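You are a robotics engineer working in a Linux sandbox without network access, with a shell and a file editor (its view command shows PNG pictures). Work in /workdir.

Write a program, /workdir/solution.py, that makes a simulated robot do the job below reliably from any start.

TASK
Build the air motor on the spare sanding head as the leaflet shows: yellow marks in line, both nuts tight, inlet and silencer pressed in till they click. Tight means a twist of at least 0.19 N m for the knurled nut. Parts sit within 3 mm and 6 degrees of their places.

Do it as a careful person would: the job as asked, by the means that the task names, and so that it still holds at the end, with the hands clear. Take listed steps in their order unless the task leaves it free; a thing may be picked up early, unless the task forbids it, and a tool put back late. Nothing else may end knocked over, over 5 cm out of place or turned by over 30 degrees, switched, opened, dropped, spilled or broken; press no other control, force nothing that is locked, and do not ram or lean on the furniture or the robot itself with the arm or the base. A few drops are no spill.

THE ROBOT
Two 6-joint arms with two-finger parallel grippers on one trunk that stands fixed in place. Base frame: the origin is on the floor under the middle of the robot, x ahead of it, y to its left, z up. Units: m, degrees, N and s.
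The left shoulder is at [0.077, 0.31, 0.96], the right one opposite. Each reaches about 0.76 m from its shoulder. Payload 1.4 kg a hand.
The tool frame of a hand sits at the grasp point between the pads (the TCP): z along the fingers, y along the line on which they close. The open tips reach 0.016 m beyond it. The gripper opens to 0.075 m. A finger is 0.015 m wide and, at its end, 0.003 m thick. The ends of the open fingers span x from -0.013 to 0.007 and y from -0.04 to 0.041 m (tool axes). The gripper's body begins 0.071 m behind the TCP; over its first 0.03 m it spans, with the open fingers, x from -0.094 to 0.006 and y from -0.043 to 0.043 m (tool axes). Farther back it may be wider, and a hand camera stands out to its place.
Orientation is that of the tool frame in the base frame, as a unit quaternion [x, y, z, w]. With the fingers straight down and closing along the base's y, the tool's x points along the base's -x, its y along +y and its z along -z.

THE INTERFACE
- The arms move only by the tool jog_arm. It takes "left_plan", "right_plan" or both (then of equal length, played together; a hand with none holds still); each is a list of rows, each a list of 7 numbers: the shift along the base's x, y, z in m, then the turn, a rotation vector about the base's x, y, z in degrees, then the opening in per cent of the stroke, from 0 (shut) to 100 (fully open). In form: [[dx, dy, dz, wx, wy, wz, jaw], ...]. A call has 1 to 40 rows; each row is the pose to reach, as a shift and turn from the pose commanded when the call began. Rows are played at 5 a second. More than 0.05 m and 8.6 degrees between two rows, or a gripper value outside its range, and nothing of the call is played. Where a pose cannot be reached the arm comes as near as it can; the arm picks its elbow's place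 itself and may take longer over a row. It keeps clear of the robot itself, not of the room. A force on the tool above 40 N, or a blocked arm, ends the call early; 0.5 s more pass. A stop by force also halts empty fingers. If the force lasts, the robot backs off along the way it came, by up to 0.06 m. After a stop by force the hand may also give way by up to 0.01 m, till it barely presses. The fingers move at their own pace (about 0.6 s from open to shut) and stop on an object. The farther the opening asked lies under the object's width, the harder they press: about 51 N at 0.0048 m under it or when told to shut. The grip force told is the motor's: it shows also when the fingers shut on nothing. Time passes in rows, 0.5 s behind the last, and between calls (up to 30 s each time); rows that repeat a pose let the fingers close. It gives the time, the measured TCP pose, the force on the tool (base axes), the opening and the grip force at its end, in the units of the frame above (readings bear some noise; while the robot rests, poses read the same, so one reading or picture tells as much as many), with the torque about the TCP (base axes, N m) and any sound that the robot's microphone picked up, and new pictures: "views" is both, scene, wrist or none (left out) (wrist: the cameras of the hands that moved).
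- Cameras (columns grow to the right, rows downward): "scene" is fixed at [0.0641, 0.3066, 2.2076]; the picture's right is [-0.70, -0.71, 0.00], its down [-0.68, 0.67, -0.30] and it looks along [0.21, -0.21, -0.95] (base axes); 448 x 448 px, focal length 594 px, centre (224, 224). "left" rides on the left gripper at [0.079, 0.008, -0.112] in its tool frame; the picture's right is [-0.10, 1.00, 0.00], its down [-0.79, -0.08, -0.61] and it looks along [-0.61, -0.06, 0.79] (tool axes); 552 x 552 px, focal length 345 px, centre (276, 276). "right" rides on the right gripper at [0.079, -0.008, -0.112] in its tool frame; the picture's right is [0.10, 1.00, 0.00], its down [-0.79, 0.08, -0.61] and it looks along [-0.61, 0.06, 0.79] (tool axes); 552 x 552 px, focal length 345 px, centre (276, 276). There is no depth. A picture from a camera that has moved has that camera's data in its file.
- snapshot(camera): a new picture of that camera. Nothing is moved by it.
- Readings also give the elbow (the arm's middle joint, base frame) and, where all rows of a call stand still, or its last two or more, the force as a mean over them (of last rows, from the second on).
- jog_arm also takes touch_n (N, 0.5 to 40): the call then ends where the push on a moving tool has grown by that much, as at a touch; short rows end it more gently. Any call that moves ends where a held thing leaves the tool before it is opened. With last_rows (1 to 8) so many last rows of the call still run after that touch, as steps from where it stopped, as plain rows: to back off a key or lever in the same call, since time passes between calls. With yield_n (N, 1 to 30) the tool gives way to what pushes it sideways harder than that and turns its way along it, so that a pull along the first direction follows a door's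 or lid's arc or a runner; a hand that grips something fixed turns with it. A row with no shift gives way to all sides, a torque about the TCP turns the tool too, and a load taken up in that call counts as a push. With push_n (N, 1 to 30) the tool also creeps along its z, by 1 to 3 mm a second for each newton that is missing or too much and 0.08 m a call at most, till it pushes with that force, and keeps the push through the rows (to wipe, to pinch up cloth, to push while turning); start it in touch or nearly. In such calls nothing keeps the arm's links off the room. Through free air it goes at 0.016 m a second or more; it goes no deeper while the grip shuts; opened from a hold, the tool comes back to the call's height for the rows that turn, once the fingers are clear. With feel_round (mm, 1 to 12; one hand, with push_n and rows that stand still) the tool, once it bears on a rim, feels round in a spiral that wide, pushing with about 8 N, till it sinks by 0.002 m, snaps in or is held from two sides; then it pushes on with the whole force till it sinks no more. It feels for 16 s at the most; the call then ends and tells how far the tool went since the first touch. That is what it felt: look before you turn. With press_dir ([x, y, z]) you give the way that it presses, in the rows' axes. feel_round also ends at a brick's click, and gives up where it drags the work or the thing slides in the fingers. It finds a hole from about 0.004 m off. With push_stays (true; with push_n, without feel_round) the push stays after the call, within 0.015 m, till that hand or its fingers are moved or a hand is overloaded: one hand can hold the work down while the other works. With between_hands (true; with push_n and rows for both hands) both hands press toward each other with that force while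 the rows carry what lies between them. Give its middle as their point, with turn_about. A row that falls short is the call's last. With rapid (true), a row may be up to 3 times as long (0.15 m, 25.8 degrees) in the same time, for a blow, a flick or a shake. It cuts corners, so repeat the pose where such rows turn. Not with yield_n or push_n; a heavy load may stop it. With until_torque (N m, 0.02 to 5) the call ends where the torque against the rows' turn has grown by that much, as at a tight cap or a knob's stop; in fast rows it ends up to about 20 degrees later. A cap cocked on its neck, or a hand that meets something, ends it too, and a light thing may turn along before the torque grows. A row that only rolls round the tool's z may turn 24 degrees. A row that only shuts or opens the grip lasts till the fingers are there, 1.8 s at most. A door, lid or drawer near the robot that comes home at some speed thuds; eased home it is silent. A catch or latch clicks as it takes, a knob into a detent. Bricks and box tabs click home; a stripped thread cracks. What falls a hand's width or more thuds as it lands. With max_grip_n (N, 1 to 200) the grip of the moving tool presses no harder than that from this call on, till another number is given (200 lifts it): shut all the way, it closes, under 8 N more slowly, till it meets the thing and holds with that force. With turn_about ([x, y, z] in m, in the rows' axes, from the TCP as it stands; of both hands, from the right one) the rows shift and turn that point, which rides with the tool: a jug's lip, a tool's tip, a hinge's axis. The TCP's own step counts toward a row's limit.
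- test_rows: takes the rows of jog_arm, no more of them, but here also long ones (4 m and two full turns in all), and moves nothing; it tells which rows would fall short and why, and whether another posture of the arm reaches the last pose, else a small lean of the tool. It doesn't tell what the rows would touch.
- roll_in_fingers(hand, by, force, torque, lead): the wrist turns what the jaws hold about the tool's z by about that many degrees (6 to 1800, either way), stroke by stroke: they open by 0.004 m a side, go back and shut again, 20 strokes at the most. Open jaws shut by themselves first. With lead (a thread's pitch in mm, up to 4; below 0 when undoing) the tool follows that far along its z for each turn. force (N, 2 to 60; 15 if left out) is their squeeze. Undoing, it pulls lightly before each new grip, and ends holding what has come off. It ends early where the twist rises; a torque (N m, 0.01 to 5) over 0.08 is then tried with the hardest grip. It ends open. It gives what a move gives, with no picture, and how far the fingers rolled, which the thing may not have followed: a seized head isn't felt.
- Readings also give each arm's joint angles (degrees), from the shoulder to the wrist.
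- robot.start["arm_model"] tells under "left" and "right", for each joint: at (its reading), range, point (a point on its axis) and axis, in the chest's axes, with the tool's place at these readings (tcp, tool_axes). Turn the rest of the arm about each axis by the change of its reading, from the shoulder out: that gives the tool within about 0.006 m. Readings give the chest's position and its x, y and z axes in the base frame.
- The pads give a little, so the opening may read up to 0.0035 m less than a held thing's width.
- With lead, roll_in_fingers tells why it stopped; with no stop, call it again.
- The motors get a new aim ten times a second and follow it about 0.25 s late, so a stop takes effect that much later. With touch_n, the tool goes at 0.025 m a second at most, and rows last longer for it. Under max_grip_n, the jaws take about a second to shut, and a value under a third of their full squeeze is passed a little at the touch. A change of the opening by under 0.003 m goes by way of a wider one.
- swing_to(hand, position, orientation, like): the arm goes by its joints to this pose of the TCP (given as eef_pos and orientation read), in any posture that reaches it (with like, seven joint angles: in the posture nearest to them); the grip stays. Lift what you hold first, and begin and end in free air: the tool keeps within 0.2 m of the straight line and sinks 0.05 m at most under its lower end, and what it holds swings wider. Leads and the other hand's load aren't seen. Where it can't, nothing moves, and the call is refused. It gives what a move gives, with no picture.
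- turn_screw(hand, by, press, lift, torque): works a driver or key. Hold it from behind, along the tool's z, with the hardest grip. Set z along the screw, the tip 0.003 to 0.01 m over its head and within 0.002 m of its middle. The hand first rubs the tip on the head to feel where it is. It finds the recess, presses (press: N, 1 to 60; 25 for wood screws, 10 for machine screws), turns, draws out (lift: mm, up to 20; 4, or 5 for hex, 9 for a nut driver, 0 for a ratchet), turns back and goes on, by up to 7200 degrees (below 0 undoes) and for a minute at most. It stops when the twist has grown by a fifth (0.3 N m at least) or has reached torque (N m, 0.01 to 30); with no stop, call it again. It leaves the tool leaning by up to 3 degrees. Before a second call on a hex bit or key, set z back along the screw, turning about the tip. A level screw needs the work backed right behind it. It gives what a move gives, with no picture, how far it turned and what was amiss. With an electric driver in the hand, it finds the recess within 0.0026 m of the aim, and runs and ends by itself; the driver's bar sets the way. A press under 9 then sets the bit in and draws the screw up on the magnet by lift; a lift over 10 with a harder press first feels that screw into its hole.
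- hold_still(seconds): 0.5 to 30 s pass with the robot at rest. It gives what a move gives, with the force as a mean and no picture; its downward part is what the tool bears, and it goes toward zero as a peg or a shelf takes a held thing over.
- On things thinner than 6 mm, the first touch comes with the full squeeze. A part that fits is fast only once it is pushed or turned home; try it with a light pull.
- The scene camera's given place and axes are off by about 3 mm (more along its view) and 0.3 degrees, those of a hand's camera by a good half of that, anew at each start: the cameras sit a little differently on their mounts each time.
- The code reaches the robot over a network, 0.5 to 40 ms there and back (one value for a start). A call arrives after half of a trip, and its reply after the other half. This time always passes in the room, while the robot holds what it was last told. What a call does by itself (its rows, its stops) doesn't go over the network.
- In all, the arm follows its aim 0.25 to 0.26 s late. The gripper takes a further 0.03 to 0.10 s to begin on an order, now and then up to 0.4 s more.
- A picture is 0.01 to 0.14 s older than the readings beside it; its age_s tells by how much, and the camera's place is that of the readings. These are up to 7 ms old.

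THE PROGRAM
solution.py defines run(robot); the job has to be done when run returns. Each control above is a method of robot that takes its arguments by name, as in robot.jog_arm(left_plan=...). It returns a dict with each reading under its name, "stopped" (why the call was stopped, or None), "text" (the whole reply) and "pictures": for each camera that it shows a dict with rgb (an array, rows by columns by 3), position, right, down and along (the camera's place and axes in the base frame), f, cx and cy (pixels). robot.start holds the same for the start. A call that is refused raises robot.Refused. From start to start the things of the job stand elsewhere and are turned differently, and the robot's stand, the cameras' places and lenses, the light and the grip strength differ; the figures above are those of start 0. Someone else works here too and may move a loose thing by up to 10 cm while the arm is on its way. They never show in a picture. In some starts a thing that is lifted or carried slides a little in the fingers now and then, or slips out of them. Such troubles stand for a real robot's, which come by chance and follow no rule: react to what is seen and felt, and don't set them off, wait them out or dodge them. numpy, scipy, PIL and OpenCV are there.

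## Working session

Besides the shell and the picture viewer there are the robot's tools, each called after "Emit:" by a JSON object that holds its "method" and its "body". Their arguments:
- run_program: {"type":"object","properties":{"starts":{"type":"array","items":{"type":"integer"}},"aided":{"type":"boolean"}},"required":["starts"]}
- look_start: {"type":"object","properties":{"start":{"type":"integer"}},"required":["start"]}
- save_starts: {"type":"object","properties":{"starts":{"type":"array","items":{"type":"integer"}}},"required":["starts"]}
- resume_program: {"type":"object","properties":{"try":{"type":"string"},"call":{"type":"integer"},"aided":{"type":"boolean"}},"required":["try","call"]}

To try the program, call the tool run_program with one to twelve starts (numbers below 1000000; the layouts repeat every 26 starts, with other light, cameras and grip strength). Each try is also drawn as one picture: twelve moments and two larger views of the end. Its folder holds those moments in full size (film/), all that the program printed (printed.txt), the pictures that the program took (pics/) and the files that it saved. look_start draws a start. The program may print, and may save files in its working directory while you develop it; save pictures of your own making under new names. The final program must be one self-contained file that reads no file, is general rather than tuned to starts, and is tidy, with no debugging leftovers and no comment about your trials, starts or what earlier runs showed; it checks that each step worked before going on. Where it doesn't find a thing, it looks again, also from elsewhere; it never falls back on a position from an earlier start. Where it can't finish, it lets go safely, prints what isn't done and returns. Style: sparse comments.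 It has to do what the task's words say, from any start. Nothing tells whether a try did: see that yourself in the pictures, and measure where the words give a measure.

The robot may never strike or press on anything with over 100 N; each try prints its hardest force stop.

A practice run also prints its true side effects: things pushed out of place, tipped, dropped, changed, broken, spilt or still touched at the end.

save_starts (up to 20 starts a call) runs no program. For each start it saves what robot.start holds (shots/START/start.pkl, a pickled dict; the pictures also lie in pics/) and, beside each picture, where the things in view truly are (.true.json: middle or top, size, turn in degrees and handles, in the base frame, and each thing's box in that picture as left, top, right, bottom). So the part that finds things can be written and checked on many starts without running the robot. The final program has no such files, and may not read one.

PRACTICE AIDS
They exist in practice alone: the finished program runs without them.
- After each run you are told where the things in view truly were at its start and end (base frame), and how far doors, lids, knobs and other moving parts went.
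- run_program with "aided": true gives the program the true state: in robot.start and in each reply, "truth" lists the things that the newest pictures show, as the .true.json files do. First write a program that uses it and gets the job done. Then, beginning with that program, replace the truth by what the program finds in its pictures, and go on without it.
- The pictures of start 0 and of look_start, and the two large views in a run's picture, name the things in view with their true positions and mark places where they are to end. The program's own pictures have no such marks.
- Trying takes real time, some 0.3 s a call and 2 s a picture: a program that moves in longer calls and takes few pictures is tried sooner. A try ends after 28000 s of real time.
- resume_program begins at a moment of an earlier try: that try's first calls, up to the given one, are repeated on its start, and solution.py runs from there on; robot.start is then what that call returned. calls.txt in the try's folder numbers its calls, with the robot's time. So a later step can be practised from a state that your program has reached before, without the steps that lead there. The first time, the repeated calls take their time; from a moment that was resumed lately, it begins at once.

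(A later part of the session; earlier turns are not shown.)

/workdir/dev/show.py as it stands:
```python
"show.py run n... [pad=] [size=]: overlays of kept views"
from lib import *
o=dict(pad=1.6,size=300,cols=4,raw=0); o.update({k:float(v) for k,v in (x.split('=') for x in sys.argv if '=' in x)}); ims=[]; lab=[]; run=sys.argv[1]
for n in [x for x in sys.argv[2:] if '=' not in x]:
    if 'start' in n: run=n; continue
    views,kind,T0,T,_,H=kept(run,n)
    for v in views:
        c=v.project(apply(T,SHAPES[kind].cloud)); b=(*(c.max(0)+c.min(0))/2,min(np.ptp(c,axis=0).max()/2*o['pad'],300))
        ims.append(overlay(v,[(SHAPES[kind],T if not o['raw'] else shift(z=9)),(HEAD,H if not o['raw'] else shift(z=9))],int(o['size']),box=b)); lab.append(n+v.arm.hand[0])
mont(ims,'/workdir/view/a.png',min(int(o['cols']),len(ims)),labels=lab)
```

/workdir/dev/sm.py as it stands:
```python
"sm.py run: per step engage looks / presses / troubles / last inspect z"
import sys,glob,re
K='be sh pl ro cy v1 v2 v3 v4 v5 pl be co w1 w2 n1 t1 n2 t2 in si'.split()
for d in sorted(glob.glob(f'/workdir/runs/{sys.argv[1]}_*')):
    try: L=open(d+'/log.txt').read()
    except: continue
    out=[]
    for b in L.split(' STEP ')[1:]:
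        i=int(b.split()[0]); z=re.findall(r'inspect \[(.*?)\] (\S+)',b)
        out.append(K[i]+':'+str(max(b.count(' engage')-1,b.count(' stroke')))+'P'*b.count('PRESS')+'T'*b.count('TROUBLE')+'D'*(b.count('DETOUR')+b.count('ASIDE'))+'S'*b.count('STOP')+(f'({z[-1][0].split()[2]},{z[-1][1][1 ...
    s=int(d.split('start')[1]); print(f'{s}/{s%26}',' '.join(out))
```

Emit:
{"method": "run_program", "body": {"starts": [52,54,57,59,60,61,62,63,64,65,67,71], "aided": true}}

```text
start 52: the program ran to its end; ended at 1275 s after 654 calls; force stops 0; side effects: am vane4 is still touched; picture: runs/032_start52/film.png
truly, at the start (base frame, m): ball bearing middle [0.325, 0.25, 0.744], turned 60.0 degrees; ball bearing middle [0.341, -0.276, 0.744], turned 29.0 degrees; motor shaft middle [0.584, 0.328, 0.781], turned -85.0 degrees; end plate middle [0.417, 0.172, 0.745], turned -73.0 degrees; end plate middle [0.344, -0.154, 0.745], turned 108.0 degrees; rotor middle [0.323, 0.118, 0.755], turned 43.0 degrees; motor cylinder middle [0.311, 0.011, 0.755], turned 138.0 degrees; vane middle [0.476, 0.368, 0.761], turned -85.0 degrees; vane middle [0.508, 0.371, 0.761], turned -85.0 degrees; vane middle [0.54, 0.373, 0.761], turned -85.0 degrees; vane middle [0.572, 0.376, 0.761], turned -85.0 degrees; vane middle [0.603, 0.379, 0.761], turned -85.0 degrees; motor cover middle [0.349, -0.378, 0.754], turned -173.0 degrees; washer middle [0.459, -0.348, 0.757], turned -86.0 degrees; knurled nut middle [0.514, -0.471, 0.749], turned 106.0 degrees; knurled nut middle [0.554, -0.205, 0.749], turned 27.0 degrees
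truly, at the end (base frame, m): ball bearing middle [0.341, -0.276, 0.744], turned 29.0 degrees; motor shaft middle [0.49, -0.002, 0.833], turned -108.0 degrees; end plate middle [0.49, -0.002, 0.815], turned -90.0 degrees; end plate middle [0.344, -0.154, 0.745], turned 108.0 degrees; rotor middle [0.489, -0.001, 0.835], turned 78.0 degrees; motor cylinder middle [0.49, -0.002, 0.835], turned -90.0 degrees; vane middle [0.478, -0.011, 0.835], turned -138.0 degrees; vane middle [0.476, 0.006, 0.835], turned 153.0 degrees; vane middle [0.492, -0.019, 0.872], turned -85.0 degrees; motor cover middle [0.349, -0.378, 0.754], turned -173.0 degrees; washer middle [0.459, -0.348, 0.757], turned -86.0 degrees; knurled nut middle [0.514, -0.471, 0.749], turned 106.0 degrees; knurled nut middle [0.554, -0.205, 0.749], turned 27.0 degrees; air inlet middle [0.614, -0.196, 0.762], turned 46.0 degrees; silencer middle [0.64, -0.389, 0.764], turned -16.0 degrees; parts board middle [0.526, -0.321, 0.75], turned -86.0 degrees
304 TROUBLE vane gone
384 TROUBLE the fingers missed the vane
546 TROUBLE the vane did not go in
600 TROUBLE the vane did not go in
654 TROUBLE the vane did not go in
step 6 654     carried, entry = self.engage(arm, entry, np.interp(place.entry - drop, (3 * MM, 7 * MM), (0.8 * MM, 3.8 * MM)), place.mate)
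                     ~~~~~~~~~~~^^^^^^^^^^^^^^^^^^^^^^^^^^^^^^^^^^^^^^^^^^^^^^^^^^^^^^^^^^^^^^^^^^^^^^^^^^^^^^^^^^^^^^^^^^^^^^^
  File "solution.py", line 1824, in engage
    raise Failure(f"the {part.kind} did not go in")
sol.Failure: the vane did not go in

real 1419 cpu 155

start 54: the program ran to its end; ended at 2808 s after 1517 calls; force stops 0; side effects: none; picture: runs/032_start54/film.png
truly, at the start (base frame, m): ball bearing middle [0.385, -0.176, 0.744], turned -49.0 degrees; ball bearing middle [0.419, -0.261, 0.744], turned 32.0 degrees; motor shaft middle [0.641, 0.231, 0.781], turned -84.0 degrees; end plate middle [0.451, 0.127, 0.745], turned 11.0 degrees; end plate middle [0.387, 0.003, 0.745], turned 102.0 degrees; rotor middle [0.554, 0.447, 0.755], turned 9.0 degrees; motor cylinder middle [0.443, 0.34, 0.755], turned 71.0 degrees; vane middle [0.533, 0.269, 0.761], turned -84.0 degrees; vane middle [0.565, 0.272, 0.761], turned -84.0 degrees; vane middle [0.597, 0.276, 0.761], turned -84.0 degrees; vane middle [0.629, 0.279, 0.761], turned -84.0 degrees; vane middle [0.661, 0.282, 0.761], turned -84.0 degrees; motor cover middle [0.622, -0.226, 0.754], turned 16.0 degrees; washer middle [0.486, -0.352, 0.757], turned -124.0 degrees; washer middle [0.461, -0.388, 0.757], turned -124.0 degrees; knurled nut middle [0.377, -0.324, 0.749], turned -121.0 degrees
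truly, at the end (base frame, m): ball bearing middle [0.419, -0.261, 0.744], turned 32.0 degrees; motor shaft middle [0.539, -0.052, 0.833], turned -111.0 degrees; end plate middle [0.451, 0.127, 0.745], turned 11.0 degrees; end plate middle [0.54, -0.052, 0.815], turned 90.0 degrees; rotor middle [0.539, -0.051, 0.835], turned 143.0 degrees; motor cylinder middle [0.54, -0.052, 0.835], turned -90.0 degrees; vane middle [0.555, -0.052, 0.835], turned 3.0 degrees; vane middle [0.518, -0.033, 0.852], turned -159.0 degrees; vane middle [0.527, -0.06, 0.835], turned -143.0 degrees; vane middle [0.659, 0.282, 0.761], turned -84.0 degrees; motor cover middle [0.622, -0.226, 0.754], turned 16.0 degrees; washer middle [0.486, -0.352, 0.757], turned -124.0 degrees; washer middle [0.461, -0.388, 0.757], turned -124.0 degrees; knurled nut middle [0.377, -0.324, 0.749], turned -121.0 degrees; knurled nut middle [0.508, -0.225, 0.749], turned -101.0 degrees; air inlet middle [0.675, -0.093, 0.762], turned 104.0 degrees
98 TROUBLE the fingers missed the shaft
431 TROUBLE the vane does not go down to its seat
562 TROUBLE the vane does not go down to its seat
708 TROUBLE vane gone
963 TROUBLE the vane does not go down to its seat
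1146 TROUBLE the vane does not go down to its seat
1332 TROUBLE the vane does not go down to its seat
1517 TROUBLE the vane does not go down to its seat
step 7 1517   File "solution.py", line 1957, in attempt
    return step()
  File "solution.py", line 1905, in settle
    raise Failure(f"the {part.kind} does not go down to its seat")
sol.Failure: the vane does not go down to its seat

real 2835 cpu 498

start 57: the program ran to its end; ended at 1617 s after 851 calls; force stops 0; side effects: none; picture: runs/032_start57/film.png
truly, at the start (base frame, m): ball bearing middle [0.27, 0.006, 0.744], turned 43.0 degrees; ball bearing middle [0.277, -0.121, 0.744], turned 64.0 degrees; motor shaft middle [0.594, 0.179, 0.781], turned -93.0 degrees; end plate middle [0.351, 0.219, 0.745], turned -133.0 degrees; end plate middle [0.353, -0.304, 0.745], turned -120.0 degrees; rotor middle [0.416, 0.372, 0.755], turned -67.0 degrees; motor cylinder middle [0.41, 0.071, 0.755], turned 111.0 degrees; vane middle [0.492, 0.234, 0.761], turned -93.0 degrees; vane middle [0.524, 0.232, 0.761], turned -93.0 degrees; vane middle [0.556, 0.23, 0.761], turned -93.0 degrees; vane middle [0.588, 0.228, 0.761], turned -93.0 degrees; vane middle [0.62, 0.226, 0.761], turned -93.0 degrees; motor cover middle [0.461, -0.296, 0.754], turned -88.0 degrees; washer middle [0.327, -0.49, 0.757], turned -66.0 degrees; washer middle [0.344, -0.53, 0.757], turned -66.0 degrees; knurled nut middle [0.555, -0.264, 0.749], turned -111.0 degrees
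truly, at the end (base frame, m): end plate middle [0.44, -0.102, 0.855], turned -90.0 degrees; end plate middle [0.44, -0.102, 0.815], turned -90.0 degrees; motor cylinder middle [0.44, -0.102, 0.835], turned -90.0 degrees; motor cover middle [0.44, -0.102, 0.873], turned -90.0 degrees; washer middle [0.44, -0.066, 0.877], turned -70.0 degrees; knurled nut middle [0.44, -0.066, 0.886], turned -100.0 degrees; knurled nut middle [0.44, -0.138, 0.886], turned -98.0 degrees; air inlet middle [0.423, -0.102, 0.899], turned 172.0 degrees; silencer middle [0.456, -0.102, 0.901], turned -119.0 degrees; leaflet middle [0.736, -0.087, 0.873], turned -82.0 degrees; vane block middle [0.554, 0.208, 0.754], turned -93.0 degrees; parts board middle [0.398, -0.482, 0.75], turned -66.0 degrees
70 TROUBLE the bearing is not where it was
347 TROUBLE the fingers missed the vane
433 TROUBLE no free way for the right arm
480 TROUBLE no free way for the right arm
real 1508 cpu 127

start 59: the program ran to its end; ended at 1400 s after 815 calls; force stops 0; side effects: none; picture: runs/032_start59/film.png
truly, at the start (base frame, m): ball bearing middle [0.334, 0.119, 0.744], turned -31.0 degrees; ball bearing middle [0.317, 0.04, 0.744], turned 115.0 degrees; motor shaft middle [0.579, 0.318, 0.781], turned -85.0 degrees; end plate middle [0.559, 0.23, 0.745], turned -176.0 degrees; end plate middle [0.371, -0.186, 0.745], turned -158.0 degrees; rotor middle [0.364, 0.372, 0.755], turned -138.0 degrees; motor cylinder middle [0.461, 0.457, 0.755], turned 18.0 degrees; vane middle [0.471, 0.358, 0.761], turned -85.0 degrees; vane middle [0.503, 0.36, 0.761], turned -85.0 degrees; vane middle [0.535, 0.363, 0.761], turned -85.0 degrees; vane middle [0.567, 0.366, 0.761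], turned -85.0 degrees; vane middle [0.599, 0.369, 0.761], turned -85.0 degrees; motor cover middle [0.641, -0.206, 0.754], turned 42.0 degrees; washer middle [0.405, -0.369, 0.757], turned -82.0 degrees; washer middle [0.411, -0.413, 0.757], turned -82.0 degrees; knurled nut middle [0.314, -0.099, 0.749], turned 63.0 degrees
truly, at the end (base frame, m): ball bearing middle [0.317, 0.04, 0.744], turned 115.0 degrees; motor shaft middle [0.489, -0.001, 0.833], turned -112.0 degrees; end plate middle [0.49, -0.002, 0.815], turned 90.0 degrees; end plate middle [0.371, -0.186, 0.745], turned -158.0 degrees; rotor middle [0.489, -0.001, 0.835], turned -13.0 degrees; motor cylinder middle [0.49, -0.001, 0.835], turned -90.0 degrees; vane middle [0.47, 0.013, 0.852], turned -158.0 degrees; motor cover middle [0.641, -0.206, 0.754], turned 42.0 degrees; washer middle [0.405, -0.369, 0.757], turned -82.0 degrees; washer middle [0.411, -0.413, 0.757], turned -82.0 degrees; knurled nut middle [0.314, -0.099, 0.749], turned 63.0 degrees; knurled nut middle [0.616, -0.373, 0.749], turned 60.0 degrees; air inlet middle [0.394, -0.294, 0.762], turned -108.0 degrees; silencer middle [0.453, -0.198, 0.764], turned 164.0 degrees; parts board middle [0.476, -0.382, 0.75], turned -82.0 degrees; vane block middle [0.535, 0.341, 0.754], turned -85.0 degrees
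280 TROUBLE vane gone
505 TROUBLE no vane is to be seen
611 TROUBLE no vane is to be seen
713 TROUBLE no vane is to be seen
815 TROUBLE no vane is to be seen
step 9 815   File "solution.py", line 2073, in insert
    arm = self.fetch(place)
  File "solution.py", line 2051, in fetch
    raise Lost(f"no {kind} is to be seen")
sol.Lost: no vane is to be seen

real 1511 cpu 299

start 60: the program ran to its end; ended at 994 s after 508 calls; force stops 0; side effects: am vane3 is still touched; picture: runs/032_start60/film.png
truly, at the start (base frame, m): ball bearing middle [0.217, 0.299, 0.744], turned 158.0 degrees; ball bearing middle [0.27, -0.452, 0.744], turned 34.0 degrees; motor shaft middle [0.45, 0.328, 0.781], turned -89.0 degrees; end plate middle [0.214, 0.019, 0.745], turned -174.0 degrees; end plate middle [0.288, -0.172, 0.745], turned -98.0 degrees; rotor middle [0.519, 0.471, 0.755], turned -76.0 degrees; motor cylinder middle [0.412, 0.177, 0.755], turned -163.0 degrees; vane middle [0.345, 0.375, 0.761], turned -89.0 degrees; vane middle [0.377, 0.376, 0.761], turned -89.0 degrees; vane middle [0.409, 0.376, 0.761], turned -89.0 degrees; vane middle [0.441, 0.377, 0.761], turned -89.0 degrees; vane middle [0.473, 0.377, 0.761], turned -89.0 degrees; motor cover middle [0.467, -0.209, 0.754], turned 28.0 degrees; washer middle [0.351, -0.31, 0.757], turned -87.0 degrees; washer middle [0.354, -0.354, 0.757], turned -87.0 degrees; knurled nut middle [0.241, -0.087, 0.749], turned 87.0 degrees
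truly, at the end (base frame, m): ball bearing middle [0.217, 0.299, 0.744], turned 158.0 degrees; motor shaft middle [0.39, -0.002, 0.833], turned -140.0 degrees; end plate middle [0.214, 0.019, 0.745], turned -174.0 degrees; end plate middle [0.39, -0.002, 0.815], turned -90.0 degrees; rotor middle [0.39, -0.002, 0.835], turned -171.0 degrees; motor cylinder middle [0.39, -0.001, 0.835], turned -90.0 degrees; vane middle [0.387, -0.015, 0.869], turned -99.0 degrees; vane middle [0.387, -0.017, 0.835], turned -99.0 degrees; motor cover middle [0.467, -0.209, 0.754], turned 28.0 degrees; knurled nut middle [0.241, -0.087, 0.749], turned 87.0 degrees; knurled nut middle [0.593, -0.291, 0.749], turned 88.0 degrees; air inlet middle [0.292, -0.34, 0.762], turned 176.0 degrees; silencer middle [0.54, -0.296, 0.764], turned -13.0 degrees; parts board middle [0.42, -0.328, 0.75], turned -87.0 degrees; leaflet middle [0.692, 0.004, 0.873], turned -94.0 degrees; vane block middle [0.409, 0.354, 0.754], turned -89.0 degrees
161 TROUBLE no free way for the right arm
196 TROUBLE no free way for the right arm
230 TROUBLE no free way for the right arm
304 TROUBLE the vane slipped out of the fingers
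400 TROUBLE the vane did not go in
454 TROUBLE the vane did not go in
508 TROUBLE the vane did not go in
step 5 508     carried, entry = self.engage(arm, entry, np.interp(place.entry - drop, (3 * MM, 7 * MM), (0.8 * MM, 3.8 * MM)), place.mate)
                     ~~~~~~~~~~~^^^^^^^^^^^^^^^^^^^^^^^^^^^^^^^^^^^^^^^^^^^^^^^^^^^^^^^^^^^^^^^^^^^^^^^^^^^^^^^^^^^^^^^^^^^^^^^
  File "solution.py", line 1824, in engage
    raise Failure(f"the {part.kind} did not go in")
sol.Failure: the vane did not go in

real 1229 cpu 127

start 61: the program ran to its end; ended at 847 s after 498 calls; force stops 0; side effects: none; picture: runs/032_start61/film.png
truly, at the start (base frame, m): ball bearing middle [0.342, 0.112, 0.744], turned 59.0 degrees; ball bearing middle [0.355, -0.185, 0.744], turned -125.0 degrees; motor shaft middle [0.696, 0.251, 0.781], turned -91.0 degrees; end plate middle [0.379, 0.292, 0.745], turned 63.0 degrees; end plate middle [0.312, 0.01, 0.745], turned -104.0 degrees; rotor middle [0.586, 0.182, 0.755], turned 23.0 degrees; motor cylinder middle [0.483, 0.192, 0.755], turned -84.0 degrees; vane middle [0.593, 0.302, 0.761], turned -91.0 degrees; vane middle [0.625, 0.302, 0.761], turned -91.0 degrees; vane middle [0.657, 0.301, 0.761], turned -91.0 degrees; vane middle [0.689, 0.301, 0.761], turned -91.0 degrees; vane middle [0.721, 0.3, 0.761], turned -91.0 degrees; motor cover middle [0.541, -0.463, 0.754], turned -20.0 degrees; washer middle [0.477, -0.291, 0.757], turned -86.0 degrees; washer middle [0.48, -0.335, 0.757], turned -86.0 degrees; knurled nut middle [0.306, -0.349, 0.749], turned -19.0 degrees
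truly, at the end (base frame, m): ball bearing middle [0.355, -0.185, 0.744], turned -125.0 degrees; motor shaft middle [0.49, -0.002, 0.833], turned -89.0 degrees; end plate middle [0.379, 0.292, 0.745], turned 63.0 degrees; end plate middle [0.49, -0.002, 0.815], turned -90.0 degrees; rotor middle [0.49, -0.003, 0.835], turned -144.0 degrees; motor cylinder middle [0.49, -0.002, 0.835], turned -90.0 degrees; vane middle [0.441, -0.184, 0.755], turned -133.0 degrees; motor cover middle [0.541, -0.463, 0.754], turned -20.0 degrees; washer middle [0.477, -0.291, 0.757], turned -86.0 degrees; washer middle [0.48, -0.335, 0.757], turned -86.0 degrees; knurled nut middle [0.306, -0.349, 0.749], turned -19.0 degrees; knurled nut middle [0.375, -0.12, 0.749], turned 93.0 degrees; air inlet middle [0.685, -0.328, 0.762], turned 83.0 degrees; silencer middle [0.549, -0.143, 0.764], turned 127.0 degrees; parts board middle [0.546, -0.308, 0.75], turned -86.0 degrees; vane block middle [0.649, 0.28, 0.754], turned -92.0 degrees
283 TROUBLE the vane did not go in
294 TROUBLE no hand reaches the place of the vane
396 TROUBLE no hand reaches the place of the vane
498 TROUBLE no hand reaches the place of the vane
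step 6 498   File "solution.py", line 2073, in insert
    arm = self.fetch(place)
  File "solution.py", line 2053, in fetch
    raise Failure(f"no hand reaches the place of the {kind}")
sol.Failure: no hand reaches the place of the vane

real 944 cpu 164

start 62: the program ran to its end; ended at 1727 s after 931 calls; force stops 0; side effects: none; picture: runs/032_start62/film.png
truly, at the start (base frame, m): ball bearing middle [0.567, 0.043, 0.744], turned -44.0 degrees; ball bearing middle [0.351, 0.23, 0.744], turned -4.0 degrees; motor shaft middle [0.501, 0.348, 0.781], turned -78.0 degrees; end plate middle [0.264, 0.094, 0.745], turned 91.0 degrees; end plate middle [0.544, -0.127, 0.745], turned -67.0 degrees; rotor middle [0.308, 0.385, 0.755], turned 91.0 degrees; motor cylinder middle [0.479, 0.217, 0.755], turned -21.0 degrees; vane middle [0.389, 0.374, 0.761], turned -78.0 degrees; vane middle [0.42, 0.381, 0.761], turned -78.0 degrees; vane middle [0.451, 0.388, 0.761], turned -78.0 degrees; vane middle [0.483, 0.394, 0.761], turned -78.0 degrees; vane middle [0.514, 0.401, 0.761], turned -78.0 degrees; motor cover middle [0.296, -0.276, 0.754], turned 14.0 degrees; washer middle [0.492, -0.306, 0.757], turned -69.0 degrees; washer middle [0.508, -0.347, 0.757], turned -69.0 degrees; knurled nut middle [0.284, 0.01, 0.749], turned -103.0 degrees
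truly, at the end (base frame, m): end plate middle [0.439, 0.048, 0.815], turned 90.0 degrees; end plate middle [0.439, 0.048, 0.855], turned -90.0 degrees; motor cylinder middle [0.439, 0.048, 0.835], turned -90.0 degrees; motor cover middle [0.44, 0.048, 0.873], turned -90.0 degrees; washer middle [0.44, 0.012, 0.877], turned -73.0 degrees; washer middle [0.44, 0.084, 0.877], turned -70.0 degrees; knurled nut middle [0.44, 0.084, 0.886], turned -49.0 degrees; knurled nut middle [0.44, 0.012, 0.886], turned -113.0 degrees; air inlet middle [0.423, 0.048, 0.899], turned -79.0 degrees; silencer middle [0.456, 0.048, 0.901], turned 55.0 degrees; leaflet middle [0.724, 0.144, 0.873], turned -85.0 degrees; vane block middle [0.455, 0.366, 0.754], turned -78.0 degrees; parts board middle [0.563, -0.302, 0.75], turned -69.0 degrees
110 TROUBLE no free way for the right arm
150 TROUBLE the plate is not where it was
382 TROUBLE no grasp takes the plate to its place
420 TROUBLE no grasp takes the plate to its place
real 1630 cpu 151

start 63: the program ran to its end; ended at 1789 s after 939 calls; force stops 0; side effects: none; picture: runs/032_start63/film.png
truly, at the start (base frame, m): ball bearing middle [0.429, 0.056, 0.744], turned -130.0 degrees; ball bearing middle [0.251, -0.243, 0.744], turned 41.0 degrees; motor shaft middle [0.473, 0.178, 0.781], turned -92.0 degrees; end plate middle [0.23, 0.011, 0.745], turned -68.0 degrees; end plate middle [0.245, -0.431, 0.745], turned -50.0 degrees; rotor middle [0.564, 0.322, 0.755], turned 162.0 degrees; motor cylinder middle [0.268, 0.284, 0.755], turned 174.0 degrees; vane middle [0.371, 0.231, 0.761], turned -92.0 degrees; vane middle [0.403, 0.23, 0.761], turned -92.0 degrees; vane middle [0.435, 0.229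, 0.761], turned -92.0 degrees; vane middle [0.467, 0.228, 0.761], turned -92.0 degrees; vane middle [0.499, 0.227, 0.761], turned -92.0 degrees; motor cover middle [0.369, -0.303, 0.754], turned 150.0 degrees; washer middle [0.371, -0.435, 0.757], turned -92.0 degrees; washer middle [0.37, -0.479, 0.757], turned -92.0 degrees; knurled nut middle [0.47, -0.269, 0.749], turned -115.0 degrees
truly, at the end (base frame, m): end plate middle [0.39, -0.102, 0.855], turned -90.0 degrees; end plate middle [0.39, -0.101, 0.815], turned 90.0 degrees; motor cylinder middle [0.39, -0.102, 0.835], turned -90.0 degrees; motor cover middle [0.39, -0.102, 0.873], turned -90.0 degrees; washer middle [0.39, -0.066, 0.877], turned -178.0 degrees; knurled nut middle [0.39, -0.066, 0.886], turned -100.0 degrees; knurled nut middle [0.39, -0.138, 0.886], turned 39.0 degrees; air inlet middle [0.374, -0.102, 0.899], turned -158.0 degrees; silencer middle [0.407, -0.102, 0.901], turned 78.0 degrees; vane block middle [0.433, 0.207, 0.754], turned -91.0 degrees; leaflet middle [0.679, -0.17, 0.873], turned -102.0 degrees; parts board middle [0.439, -0.459, 0.75], turned -92.0 degrees
333 TROUBLE the vane is not where it was
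412 TROUBLE the plate slipped out of the fingers
463 TROUBLE no free way for the right arm
505 TROUBLE no free way for the right arm
623 TROUBLE the nut slipped out of the fingers
real 1636 cpu 142

start 64: the program ran to its end; ended at 1740 s after 849 calls; force stops 0; side effects: am vane0 is still touched; picture: runs/032_start64/film.png
truly, at the start (base frame, m): ball bearing middle [0.292, 0.223, 0.744], turned 38.0 degrees; ball bearing middle [0.231, -0.137, 0.744], turned 124.0 degrees; motor shaft middle [0.469, 0.212, 0.781], turned -97.0 degrees; end plate middle [0.387, 0.113, 0.745], turned 159.0 degrees; end plate middle [0.36, -0.581, 0.745], turned -174.0 degrees; rotor middle [0.527, -0.092, 0.755], turned 170.0 degrees; motor cylinder middle [0.223, 0.053, 0.755], turned 127.0 degrees; vane middle [0.371, 0.273, 0.761], turned -97.0 degrees; vane middle [0.403, 0.269, 0.761], turned -97.0 degrees; vane middle [0.435, 0.265, 0.761], turned -97.0 degrees; vane middle [0.467, 0.262, 0.761], turned -97.0 degrees; vane middle [0.499, 0.258, 0.761], turned -97.0 degrees; motor cover middle [0.377, -0.263, 0.754], turned 54.0 degrees; washer middle [0.272, -0.439, 0.757], turned -91.0 degrees; washer middle [0.271, -0.483, 0.757], turned -91.0 degrees; knurled nut middle [0.537, -0.23, 0.749], turned 94.0 degrees
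truly, at the end (base frame, m): ball bearing middle [0.231, -0.137, 0.744], turned 124.0 degrees; motor shaft middle [0.389, -0.101, 0.833], turned -84.0 degrees; end plate middle [0.387, 0.113, 0.745], turned 159.0 degrees; end plate middle [0.39, -0.102, 0.815], turned -90.0 degrees; rotor middle [0.389, -0.101, 0.835], turned 40.0 degrees; motor cylinder middle [0.39, -0.102, 0.835], turned -90.0 degrees; vane middle [0.381, -0.116, 0.879], turned -111.0 degrees; vane middle [0.377, -0.101, 0.851], turned -151.0 degrees; vane middle [0.384, -0.088, 0.835], turned 110.0 degrees; vane middle [0.401, -0.091, 0.835], turned 39.0 degrees; motor cover middle [0.377, -0.263, 0.754], turned 54.0 degrees; washer middle [0.272, -0.439, 0.757], turned -91.0 degrees; washer middle [0.271, -0.483, 0.757], turned -91.0 degrees; knurled nut middle [0.537, -0.23, 0.749], turned 94.0 degrees; knurled nut middle [0.284, -0.315, 0.749], turned 20.0 degrees; air inlet middle [0.525, -0.144, 0.762], turned -16.0 degrees
280 TROUBLE no free way for the right arm
332 TROUBLE the vane did not go in
358 TROUBLE no free way for the right arm
483 TROUBLE the vane does not go down to its seat
591 TROUBLE the vane does not go down to its seat
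675 TROUBLE vane gone
822 TROUBLE the vane is not seen in the fingers
831 TROUBLE the vane is not seen in the fingers
840 TROUBLE the vane is not seen in the fingers
849 TROUBLE the vane is not seen in the fingers
step 8 849   File "solution.py", line 1810, in engage
    carried = self.locate_held(arm, attempt == 0, mate)
  File "solution.py", line 1795, in locate_held
    raise Lost(f"the {part.kind} is not seen in the fingers")
sol.Lost: the vane is not seen in the fingers

real 1789 cpu 208

start 65: the program ran to its end; ended at 242 s after 171 calls; force stops 0; side effects: none; picture: runs/032_start65/film.png
truly, at the start (base frame, m): ball bearing middle [0.387, 0.177, 0.744], turned 68.0 degrees; ball bearing middle [0.29, -0.044, 0.744], turned 87.0 degrees; motor shaft middle [0.573, 0.298, 0.781], turned -110.0 degrees; end plate middle [0.288, -0.135, 0.745], turned -13.0 degrees; end plate middle [0.299, -0.266, 0.745], turned -125.0 degrees; rotor middle [0.492, 0.203, 0.755], turned -8.0 degrees; motor cylinder middle [0.328, 0.379, 0.755], turned -4.0 degrees; vane middle [0.492, 0.38, 0.761], turned -110.0 degrees; vane middle [0.522, 0.369, 0.761], turned -110.0 degrees; vane middle [0.553, 0.358, 0.761], turned -110.0 degrees; vane middle [0.583, 0.347, 0.761], turned -110.0 degrees; vane middle [0.613, 0.336, 0.761], turned -110.0 degrees; motor cover middle [0.505, -0.198, 0.754], turned 87.0 degrees; washer middle [0.407, -0.315, 0.757], turned -90.0 degrees; washer middle [0.407, -0.359, 0.757], turned -90.0 degrees; knurled nut middle [0.435, -0.482, 0.749], turned 16.0 degrees
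truly, at the end (base frame, m): ball bearing middle [0.387, 0.177, 0.744], turned 68.0 degrees; ball bearing middle [0.29, -0.044, 0.744], turned 87.0 degrees; motor shaft middle [0.573, 0.298, 0.781], turned -110.0 degrees; end plate middle [0.288, -0.135, 0.745], turned -13.0 degrees; end plate middle [0.299, -0.266, 0.745], turned -125.0 degrees; rotor middle [0.492, 0.203, 0.755], turned -8.0 degrees; motor cylinder middle [0.328, 0.379, 0.755], turned -4.0 degrees; vane middle [0.553, 0.358, 0.761], turned -110.0 degrees; vane middle [0.583, 0.347, 0.761], turned -110.0 degrees; vane middle [0.613, 0.336, 0.761], turned -110.0 degrees; motor cover middle [0.505, -0.198, 0.754], turned 87.0 degrees; washer middle [0.407, -0.315, 0.757], turned -90.0 degrees; washer middle [0.407, -0.359, 0.757], turned -90.0 degrees; knurled nut middle [0.435, -0.482, 0.749], turned 16.0 degrees; knurled nut middle [0.501, -0.443, 0.749], turned 83.0 degrees; air inlet middle [0.474, -0.397, 0.762], turned -95.0 degrees
68 TROUBLE no free way for the right arm
103 TROUBLE no free way for the right arm
137 TROUBLE no free way for the right arm
171 TROUBLE no free way for the right arm
step 0 171   File "solution.py", line 1664, in travel
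    stops = space.route(arm.q, q, width, 1.5 if last_try else 0.3)
  File "solution.py", line 1125, in route
    raise Failure(f"no free way for the {self.arm.hand} arm")
sol.Failure: no free way for the right arm

real 188 cpu 90

start 67: the program ran to its end; ended at 1531 s after 748 calls; force stops 0; side effects: am vane0 is still touched; picture: runs/032_start67/film.png
truly, at the start (base frame, m): ball bearing middle [0.44, 0.323, 0.744], turned -78.0 degrees; ball bearing middle [0.389, -0.302, 0.744], turned -44.0 degrees; motor shaft middle [0.626, 0.251, 0.781], turned -100.0 degrees; end plate middle [0.529, 0.136, 0.745], turned -86.0 degrees; end plate middle [0.506, -0.254, 0.745], turned -163.0 degrees; rotor middle [0.289, 0.087, 0.755], turned -82.0 degrees; motor cylinder middle [0.392, 0.231, 0.755], turned 106.0 degrees; vane middle [0.532, 0.317, 0.761], turned -100.0 degrees; vane middle [0.564, 0.311, 0.761], turned -100.0 degrees; vane middle [0.595, 0.306, 0.761], turned -100.0 degrees; vane middle [0.627, 0.301, 0.761], turned -100.0 degrees; vane middle [0.658, 0.296, 0.761], turned -100.0 degrees; motor cover middle [0.332, -0.1, 0.754], turned -41.0 degrees; washer middle [0.464, -0.339, 0.757], turned -94.0 degrees; washer middle [0.461, -0.382, 0.757], turned -94.0 degrees; knurled nut middle [0.375, -0.229, 0.749], turned -125.0 degrees
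truly, at the end (base frame, m): ball bearing middle [0.44, 0.323, 0.744], turned -78.0 degrees; motor shaft middle [0.489, -0.052, 0.833], turned -126.0 degrees; end plate middle [0.529, 0.136, 0.745], turned -86.0 degrees; end plate middle [0.49, -0.052, 0.815], turned -90.0 degrees; rotor middle [0.489, -0.051, 0.835], turned -60.0 degrees; motor cylinder middle [0.49, -0.051, 0.835], turned -90.0 degrees; vane middle [0.494, -0.066, 0.87], turned -85.0 degrees; vane middle [0.473, -0.041, 0.851], turned -151.0 degrees; motor cover middle [0.332, -0.1, 0.754], turned -41.0 degrees; washer middle [0.464, -0.339, 0.757], turned -94.0 degrees; washer middle [0.461, -0.382, 0.757], turned -94.0 degrees; knurled nut middle [0.375, -0.229, 0.749], turned -125.0 degrees; knurled nut middle [0.368, -0.425, 0.749], turned 63.0 degrees; air inlet middle [0.496, -0.466, 0.762], turned -17.0 degrees; silencer middle [0.38, -0.354, 0.764], turned -43.0 degrees; parts board middle [0.53, -0.366, 0.75], turned -94.0 degrees
176 TROUBLE no free way for the right arm
220 TROUBLE no free way for the right arm
339 TROUBLE the vane does not go down to its seat
426 TROUBLE vane gone
587 TROUBLE the vane did not go in
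641 TROUBLE the vane did not go in
694 TROUBLE the vane did not go in
748 TROUBLE the vane did not go in
step 6 748     carried, entry = self.engage(arm, entry, np.interp(place.entry - drop, (3 * MM, 7 * MM), (0.8 * MM, 3.8 * MM)), place.mate)
                     ~~~~~~~~~~~^^^^^^^^^^^^^^^^^^^^^^^^^^^^^^^^^^^^^^^^^^^^^^^^^^^^^^^^^^^^^^^^^^^^^^^^^^^^^^^^^^^^^^^^^^^^^^^
  File "solution.py", line 1824, in engage
    raise Failure(f"the {part.kind} did not go in")
sol.Failure: the vane did not go in

real 1852 cpu 170

start 71: the program ran to its end; ended at 1996 s after 1034 calls; force stops 0; side effects: none; picture: runs/032_start71/film.png
truly, at the start (base frame, m): ball bearing middle [0.28, 0.054, 0.744], turned 28.0 degrees; ball bearing middle [0.313, -0.105, 0.744], turned 102.0 degrees; motor shaft middle [0.555, 0.36, 0.781], turned -94.0 degrees; end plate middle [0.345, 0.224, 0.745], turned 43.0 degrees; end plate middle [0.379, -0.139, 0.745], turned -86.0 degrees; rotor middle [0.429, 0.494, 0.755], turned -82.0 degrees; motor cylinder middle [0.35, 0.426, 0.755], turned 179.0 degrees; vane middle [0.455, 0.417, 0.761], turned -94.0 degrees; vane middle [0.487, 0.414, 0.761], turned -94.0 degrees; vane middle [0.519, 0.412, 0.761], turned -94.0 degrees; vane middle [0.551, 0.409, 0.761], turned -94.0 degrees; vane middle [0.583, 0.407, 0.761], turned -94.0 degrees; motor cover middle [0.495, -0.151, 0.754], turned 25.0 degrees; washer middle [0.307, -0.305, 0.757], turned -86.0 degrees; washer middle [0.311, -0.349, 0.757], turned -86.0 degrees; knurled nut middle [0.261, -0.118, 0.749], turned 43.0 degrees
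truly, at the end (base frame, m): end plate middle [0.44, 0.048, 0.815], turned -90.0 degrees; end plate middle [0.44, 0.048, 0.855], turned -90.0 degrees; motor cylinder middle [0.44, 0.048, 0.835], turned -90.0 degrees; motor cover middle [0.44, 0.048, 0.873], turned -90.0 degrees; washer middle [0.424, 0.078, 0.877], turned -24.0 degrees; knurled nut middle [0.44, 0.084, 0.885], turned -2.0 degrees; knurled nut middle [0.44, 0.012, 0.886], turned -165.0 degrees; air inlet middle [0.423, 0.049, 0.899], turned -128.0 degrees; silencer middle [0.456, 0.048, 0.901], turned -68.0 degrees; vane block middle [0.517, 0.39, 0.754], turned -94.0 degrees; leaflet middle [0.712, 0.085, 0.873], turned -95.0 degrees; parts board middle [0.376, -0.321, 0.75], turned -85.0 degrees
177 TROUBLE the cylinder is not where it was
339 TROUBLE the vane did not go in
426 TROUBLE the fingers missed the vane
589 TROUBLE the washer is not seen in the fingers
597 TROUBLE the washer is not seen in the fingers
605 TROUBLE the washer is not seen in the fingers
665 TROUBLE no free way for the left arm
real 2062 cpu 127
```

```bash
cd /workdir/dev; python3 sm.py 032; grep -h STOCK ../runs/032*/log.txt | grep -v "missing \[\] \[\]" | cut -c1-150 | head -20; ./lg 032_start52 225 304 2 | cut -c1-110 | head -60
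```

```text
52/0 be:1 sh:1 pl:1 ro:2 cy:1 v1:1 v2:43PPPPTTTTT(4.7,.29)
54/2 be:1 sh:1T pl:1D ro:1 cy:1D(0.2,.51) v1:1 v2:3PPPPPPPPPPPPPPPTTTS v3:4PPPPPPPPPPPPPPPPPPPPPPPPTTTTSSSSSSS(4.7,.42)
57/5 be:1T sh:1 pl:1(1.7,.91) ro:1 cy:1D v1:2 v2:1 v3:2 v4:1 v5:7T pl:1TTS be:1 co:1 w1:1 w2:1 n1:1 t1:15 n2:1 t2:15 in:1 si:1
59/7 be:1 sh:1 pl:1 ro:1 cy:1 v1:1 v2:2(1.,.5) v3:12PPT(-1.5,.45) v4:6 v5:0TTTT
60/8 be:1 sh:1 pl:1 ro:1 cy:1TTT v1:41TTTTS
61/9 be:1 sh:1(1.1,.83) pl:1 ro:1 cy:1 v1:4 v2:12TTTT
62/10 be:1 sh:1 pl:1TT ro:1 cy:1 v1:2 v2:3(1.1,.74) v3:1 v4:1 v5:1 pl:1TTD be:3 co:1D w1:1 w2:1 n1:1 t1:17 n2:1 t2:16 in:1 si:1
63/11 be:1 sh:1 pl:1(1.7,.98) ro:1 cy:1D v1:3(1.1,.9) v2:1 v3:3(1.3,.73) v4:2D(1.7,.59) v5:3T pl:1TTTDDS be:1 co:1 w1:2 w2:1 n1:2TS t1:15 n2:1 t2:16 in:1 si:1
64/12 be:1 sh:1 pl:1 ro:1 cy:1D v1:2 v2:2(0.9,.59) v3:16PTTTD(-1.3,.64) v4:13PPPPPPPPPPPPPPPTTTTTTT(6.7,.3)
65/13 be:0TTTT
67/15 be:1 sh:1 pl:1 ro:1 cy:1TTD v1:5 v2:54PPPPPPPPPTTTTTT(4.9,.26)
71/19 be:1 sh:1 pl:1 ro:1 cy:1TD v1:1(1.1,.78) v2:1(1.2,.64) v3:22T(1.3,.75) v4:2(1.2,.8) v5:1T(1.,.82) pl:1 be:2 co:1D w1:6TTT(1.1,.42) w2:1 n1:1T t1:22(-2.,.83) n2:2 t2:18 in:1 si:1
0 340 STOCK missing ['vane'] []
0 374 STOCK missing [] [('vane', 0.71, 0)]
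0 420 STOCK missing ['vane'] []
0 454 STOCK missing ['vane'] []
0 488 STOCK missing ['vane'] []
0 136 STOCK missing ['inlet'] []
0 170 STOCK missing ['inlet'] []
0 204 STOCK missing ['inlet'] [('plate', 0.77, 0), ('cover', 0.72, 0), ('silencer', 0.72, 0)]
0 469 STOCK missing ['inlet'] []
0 503 STOCK missing [] [('inlet', 0.75, 0)]
0 600 STOCK missing ['inlet'] []
0 634 STOCK missing ['inlet'] []
0 668 STOCK missing ['inlet'] [('silencer', 0.7, 0)]
0 744 STOCK missing ['vane', 'inlet'] []
0 778 STOCK missing ['vane', 'inlet'] []
0 812 STOCK missing ['vane', 'inlet'] [('silencer', 0.71, 0)]
0 1001 STOCK missing ['vane', 'inlet'] []
0 1035 STOCK missing ['vane', 'inlet'] []
0 1069 STOCK missing ['vane', 'inlet'] [('cover', 0.7, 0), ('silencer', 0.71, 0)]
0 1184 STOCK missing ['vane', 'inlet'] []
225 width 9.8 28.8
229 land [.06 -.34 .35 -.02 -.04 .18] [-.6 1. .9] q3 76
231 held [.6 .2 -2. -.1 -3.4 .2] .9 96
231 mate [0 0 0 0 0 0] .0 0
231 engage [2.6 -1. -10.7 -.4 3.3 0]
232 land [-.09 -.05 -.18 .29 .05 .2] [-.3 -1.2 .4] q3 71
235 held [0 -.1 .2 .1 -.1 -.1] .85 78
235 mate [0 0 0 0 0 0] .0 0
235 engage [3.2 -1.8 .7 -.1 -.4 -.3]
236 land [-.23 -.22 .6 -.21 -.08 .26] [-2.1 -.8 -2.2] q3 71
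239 held [.5 0 -.5 .2 .9 -.1] .83 61
239 mate [0 0 0 0 0 0] .0 0
239 engage [1.3 -.6 .6 .6 -1. 0]
240 land [0 -.16 .52 -.2 -.01 .05] [.8 1.6 -.8] q3 72
243 held [.1 -.1 -.1 .1 .1 -.1] .79 33
243 mate [0 0 0 0 0 0] .0 0
243 engage [1.8 -1.6 11.6 -.1 -1.1 0]
243 turn rotor -85 -75
249 inspect [-.3 .2 5.3 -.5 -.6 -.2] .42 38
249 PRESS vane left 1.44 5.3
252 land [-.06 -.12 .53 .1 -.03 .27] [-2.7 1.1 -1.8] q3 65
256 inspect [0 0 .1 0 0 0] .02 22
259 inspect [0 0 0 0 0 0] .0 11
262 inspect [-.1 -.2 3.2 .5 -.3 0] .47 15
262 PRESS vane left 1.44 3.2
266 land [-.2 -.13 .67 -.24 .09 .14] [-2.5 0 -2.2] q3 65
270 inspect [0 0 0 0 0 0] .0 22
273 inspect [0 0 0 0 0 0] .0 11
276 inspect [.1 -.2 4. .4 .2 .3] .44 17
276 PRESS vane left 1.44 4.0
280 land [.05 .16 .36 -.02 -.02 .14] [-1.4 1.4 -3.2] q3 64
284 inspect [0 0 0 0 0 0] .0 22
287 inspect [0 0 0 0 0 0] .0 11
290 inspect [-.2 -.2 3.1 .5 -.4 -.1] .4 15
290 PRESS vane left 1.44 3.1
294 land [-.05 .27 -.02 .29 -.14 .02] [-1.9 .3 -2.4] q3 64
298 inspect [0 0 0 0 0 0] .04 22
301 inspect [0 0 0 0 0 0] .0 11
304 inspect [-.1 -.1 4.7 .3 -.1 .1] .29 17
304 TROUBLE vane gone
```

```bash
cd /workdir/dev; grep -h "inspect\|TROUBLE\|turn rot\|STEP" ../runs/032_start59/log.txt | awk '$2>200&&$2<420' | cut -c3-70 | tr '\n' ';'; python3 show.py 032_start52 249 256 262 032_start59 $(grep inspect ../runs/032_start59/log.txt | awk '$2>265&&$2<285{print $2}') pad=3 size=380 raw=1
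```

```text
202   turn rotor -85 -75;208   inspect [-0.1 -0.6 0.5 1.3 -0.1 0.] 0.74 22;208 STEP 6 288 None;229   turn rotor -85 -75;235   inspect [0.2 -0.2 -1.2 0.4 0.4 -0.2] 0.22 0;238   inspect [0.6 -0.7 1. 1.7 1.3 -0.6] 0.5 12;238 STEP 7 379 None;255   turn rotor -65 -95;261   inspect [0. 0. 3.4 0.1 -0.1 -0.2] 0.29 34;264   inspect [0. 0. 0. 0. 0. 0.] 0.0 11;267   inspect [0. -0.2 4.1 0.4 -0. -0.3] 0.53 17;274   inspect [0.3 0.2 6.5 -0.4 0.7 0.3] 0.21 42;277   inspect [0. 0. 0. 0. 0. 0.] 0.0 11;280   inspect [-0.1 0. -0.1 -0. -0.2 -0.] 0.18 11; 280 TROUBLE vane gone;
```

View /workdir/view/a.png

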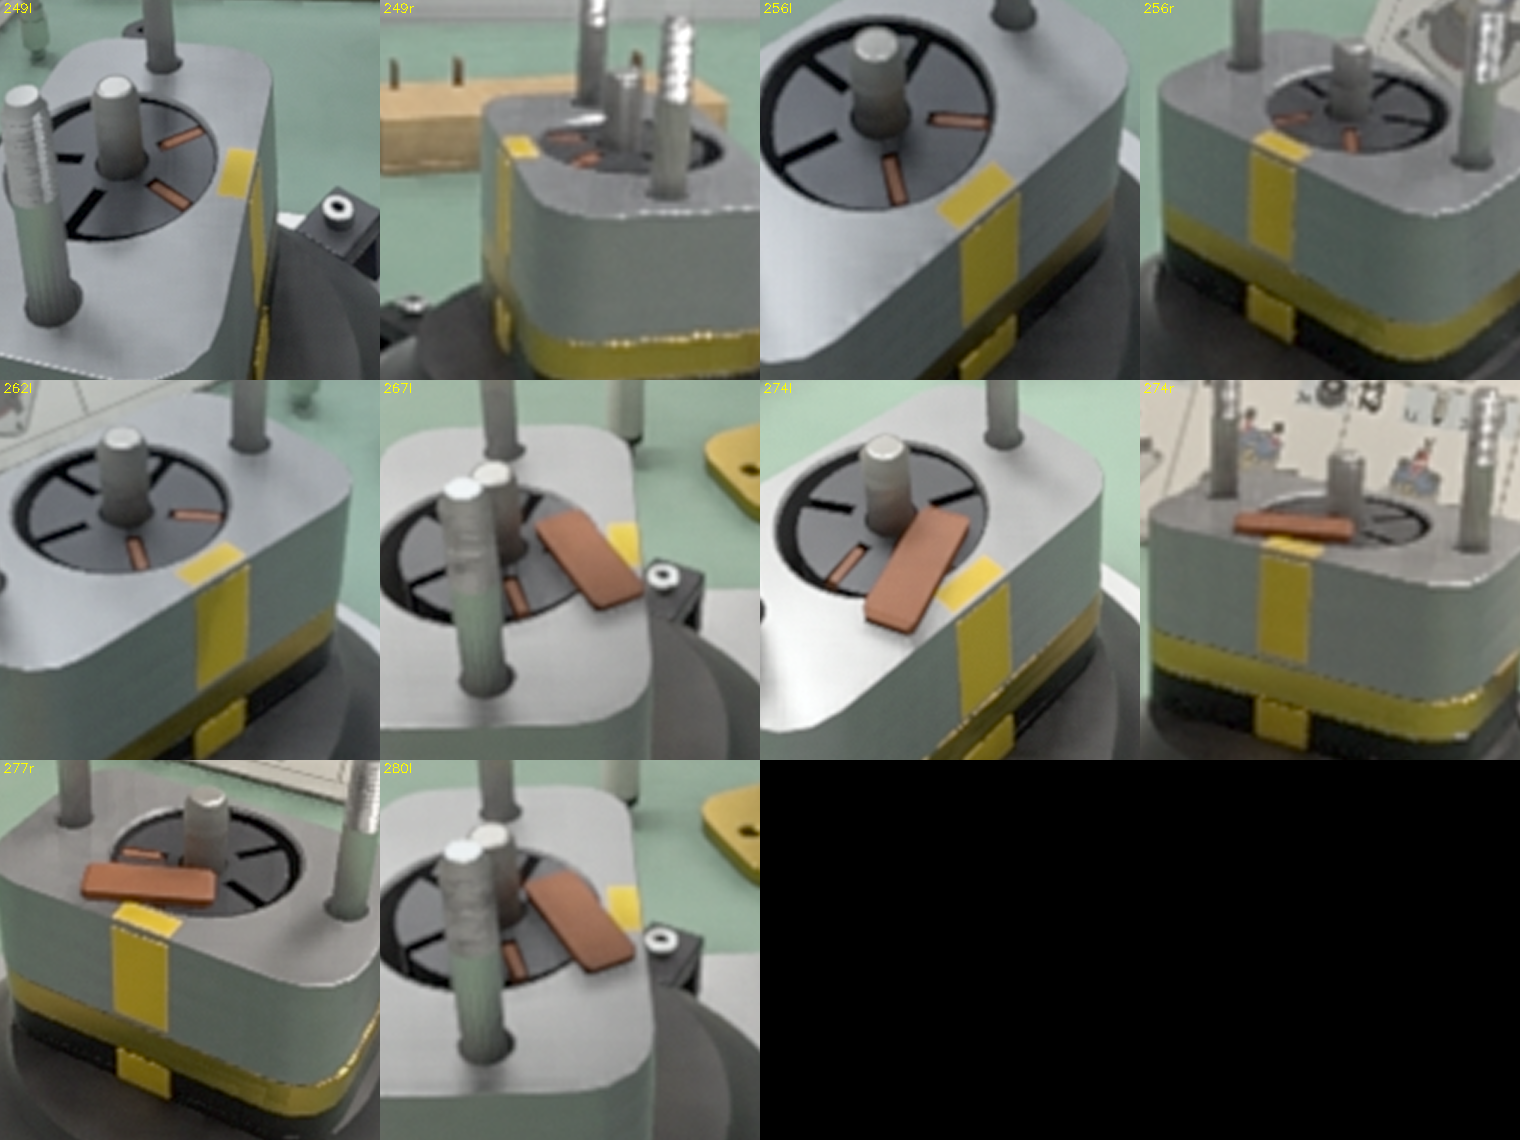

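```bash
cd /workdir/dev; for s in 52 54 57 59 60 61 62 63 64 67 71; do echo "== $s"; ./lg 032_start$s 150 760 2 | awk '/ mate/{m=$0} / engage/{e=$0} / held/{h=$0} / slide/{sl=sl" S"} /turn rotor/{t=$4" "$5;w=1} / inspect/&&w{split(m,a," ");n=split(h,b," ");print e,"h",b[n-1],b[n],"| m",a[8],a[9],a[10],sl,"| t",t,"|",$5,$9,$10;w=0;sl=""}' | sed 's/engage //'; done
```

```text
== 52
211 [.8 -.7 2.4 -.2 -.3 -.1] h .8 65 | m 0] .0 0  S S S S S S | t -141 -19 | .4 .77 22
243 [1.8 -1.6 11.6 -.1 -1.1 0] h .79 33 | m 0] .0 0  | t -85 -75 | 5.3 .42 38
== 54
358 [1. 0 11.4 -1.2 -.7 -3.9] h .93 36 | m -3.9] .85 297  S S S S S S S S S S S S | t -144 -16 | .3 .72 22
381 [.7 -1.5 13.2 -.1 -1.6 -5.2] h .89 35 | m -5.4] .79 249  | t -91 -69 | 29.3 .84 131
== 57
259 [2.2 -2.5 11.6 -.5 -.8 -.2] h .9 30 | m -3.2] .87 0  S S S S S S S S S | t -116 -44 | .3 1.0 20
282 [2.8 -1.8 13.1 -.7 -1.3 .2] h .89 29 | m -.1] .55 0  | t -87 -73 | .4 .9 20
308 [3.5 -1.9 13.3 -.7 -2. 0] h .97 30 | m 0] .0 0  | t -90 -70 | .4 .9 20
328 [1.7 -1.1 11.4 -.1 -2.2 0] h .8 30 | m 0] .0 0  | t -88 -72 | .4 .9 20
426 [1.3 -1.5 10.4 -.3 -1.1 -.2] h .93 26 | m 0] .0 0  | t -88 0 | -.8 .78 0
== 59
202 [2.4 -1.2 8.9 .1 -.7 3.4] h .76 44 | m 3.4] .69 59  S S S S S | t -85 -75 | .5 .74 22
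229 [4.2 1.7 5.5 .3 -.5 12.6] h .79 50 | m 12.6] .68 46  | t -85 -75 | -1.2 .22 0
255 [-.4 -3.3 11.2 -.5 -1.1 -1.1] h .61 42 | m -1.3] .7 335  | t -65 -95 | 3.4 .29 34
438 [.5 .5 2.7 .1 -.5 0] h .8 71 | m .6] .52 0  S S | t -83 -77 | 5.8 .37 39
499 [-1. 0 8.8 -.1 -.1 -.3] h .8 46 | m 0] .0 0  | t -101 -59 | .5 .77 22
== 60
== 61
217 [.6 -1.6 10.7 0 -.8 .1] h .82 24 | m .4] .73 133  S S S S S | t -80 -80 | .9 .78 22
== 62
279 [.9 .7 6. -.4 -.7 -1.] h .83 53 | m -1.] .68 213  S S S S S S S S S | t -109 -51 | .2 .86 22
308 [.9 -1.5 9.1 -.6 -.6 -.2] h .77 39 | m -4.2] .59 0  | t -88 -72 | 1.1 .74 24
330 [.9 -2. 7.2 -.6 -.4 -.3] h .81 57 | m -2.2] .68 0  | t -86 -74 | .2 .73 22
352 [1.1 -1.1 7.6 -.4 -.6 -.3] h .82 47 | m 3.4] .64 0  | t -84 -76 | .5 .86 22
376 [2.6 -.1 7.3 .9 -2. -.3] h .69 61 | m 2.6] .56 10  | t -85 0 | -.2 .76 23
== 63
228 [-.1 .1 10.3 -.8 -.4 -2.3] h .9 31 | m -2.4] .71 319  S S S S S | t -132 -28 | 1.1 .9 24
251 [.6 -1.6 3.1 -.2 -.6 -1.] h .86 58 | m -1.3] .72 243  | t -90 -70 | .5 .76 22
279 [3.3 -.7 7.3 -.8 -.6 3.5] h .84 43 | m 3.5] .5 28  | t -88 -72 | 1.3 .73 26
322 [.8 1.2 5.5 .3 -.2 .2] h .81 55 | m 0] .0 0  | t -82 -78 | 1.7 .59 26
394 [.4 -2.4 11.7 -.5 -.4 -.2] h .79 37 | m 0] .0 0  | t -88 0 | .6 .76 22
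== 64
228 [-1.8 1.4 8.1 -.7 -1.2 -9.8] h .79 56 | m -9.4] .56 259  S S S S S | t -125 -35 | .6 .73 22
255 [2.6 -1.7 9.7 -.1 -.9 2.] h .76 51 | m 2.4] .84 35  | t -98 -62 | .9 .59 22
352 [-.5 -.4 5.7 .6 -1.7 .6] h .77 49 | m .2] .77 239  | t -71 -89 | 3. .64 30
418 [-3.1 -2.3 13.2 -.6 .2 -.6] h .62 38 | m -.6] .76 121  | t -88 -72 | 29.3 .72 131
== 67
268 [1.1 -1. 9.4 -.4 -.6 .1] h .76 43 | m -.3] .52 0  S S S S S | t -139 -21 | .7 .68 22
291 [.3 -1.9 11.7 0 -.1 -.4] h .81 52 | m -4.1] .67 0  | t -88 -72 | 28.9 .61 131
== 71
254 [.4 .7 9.8 .3 -.1 -.8] h .92 32 | m -.6] .82 205  S S S S S | t -134 -26 | 1.1 .78 26
276 [1.2 -1.5 6.9 -.5 -.5 -.4] h .83 50 | m -1.6] .68 0  | t -88 -72 | 1.2 .64 26
383 [1.3 -1.2 5.6 -.9 -.5 .1] h .9 49 | m -.8] .69 0  | t -88 -72 | 1.3 .75 26
409 [.5 -1.1 7.2 -.2 -.7 .2] h .94 42 | m .2] .68 87  | t -88 -72 | 1.2 .8 24
481 [.7 -2.1 9.3 -.7 -.5 -1.4] h .82 41 | m -1.1] .61 148  | t -84 0 | 1. .82 26
```

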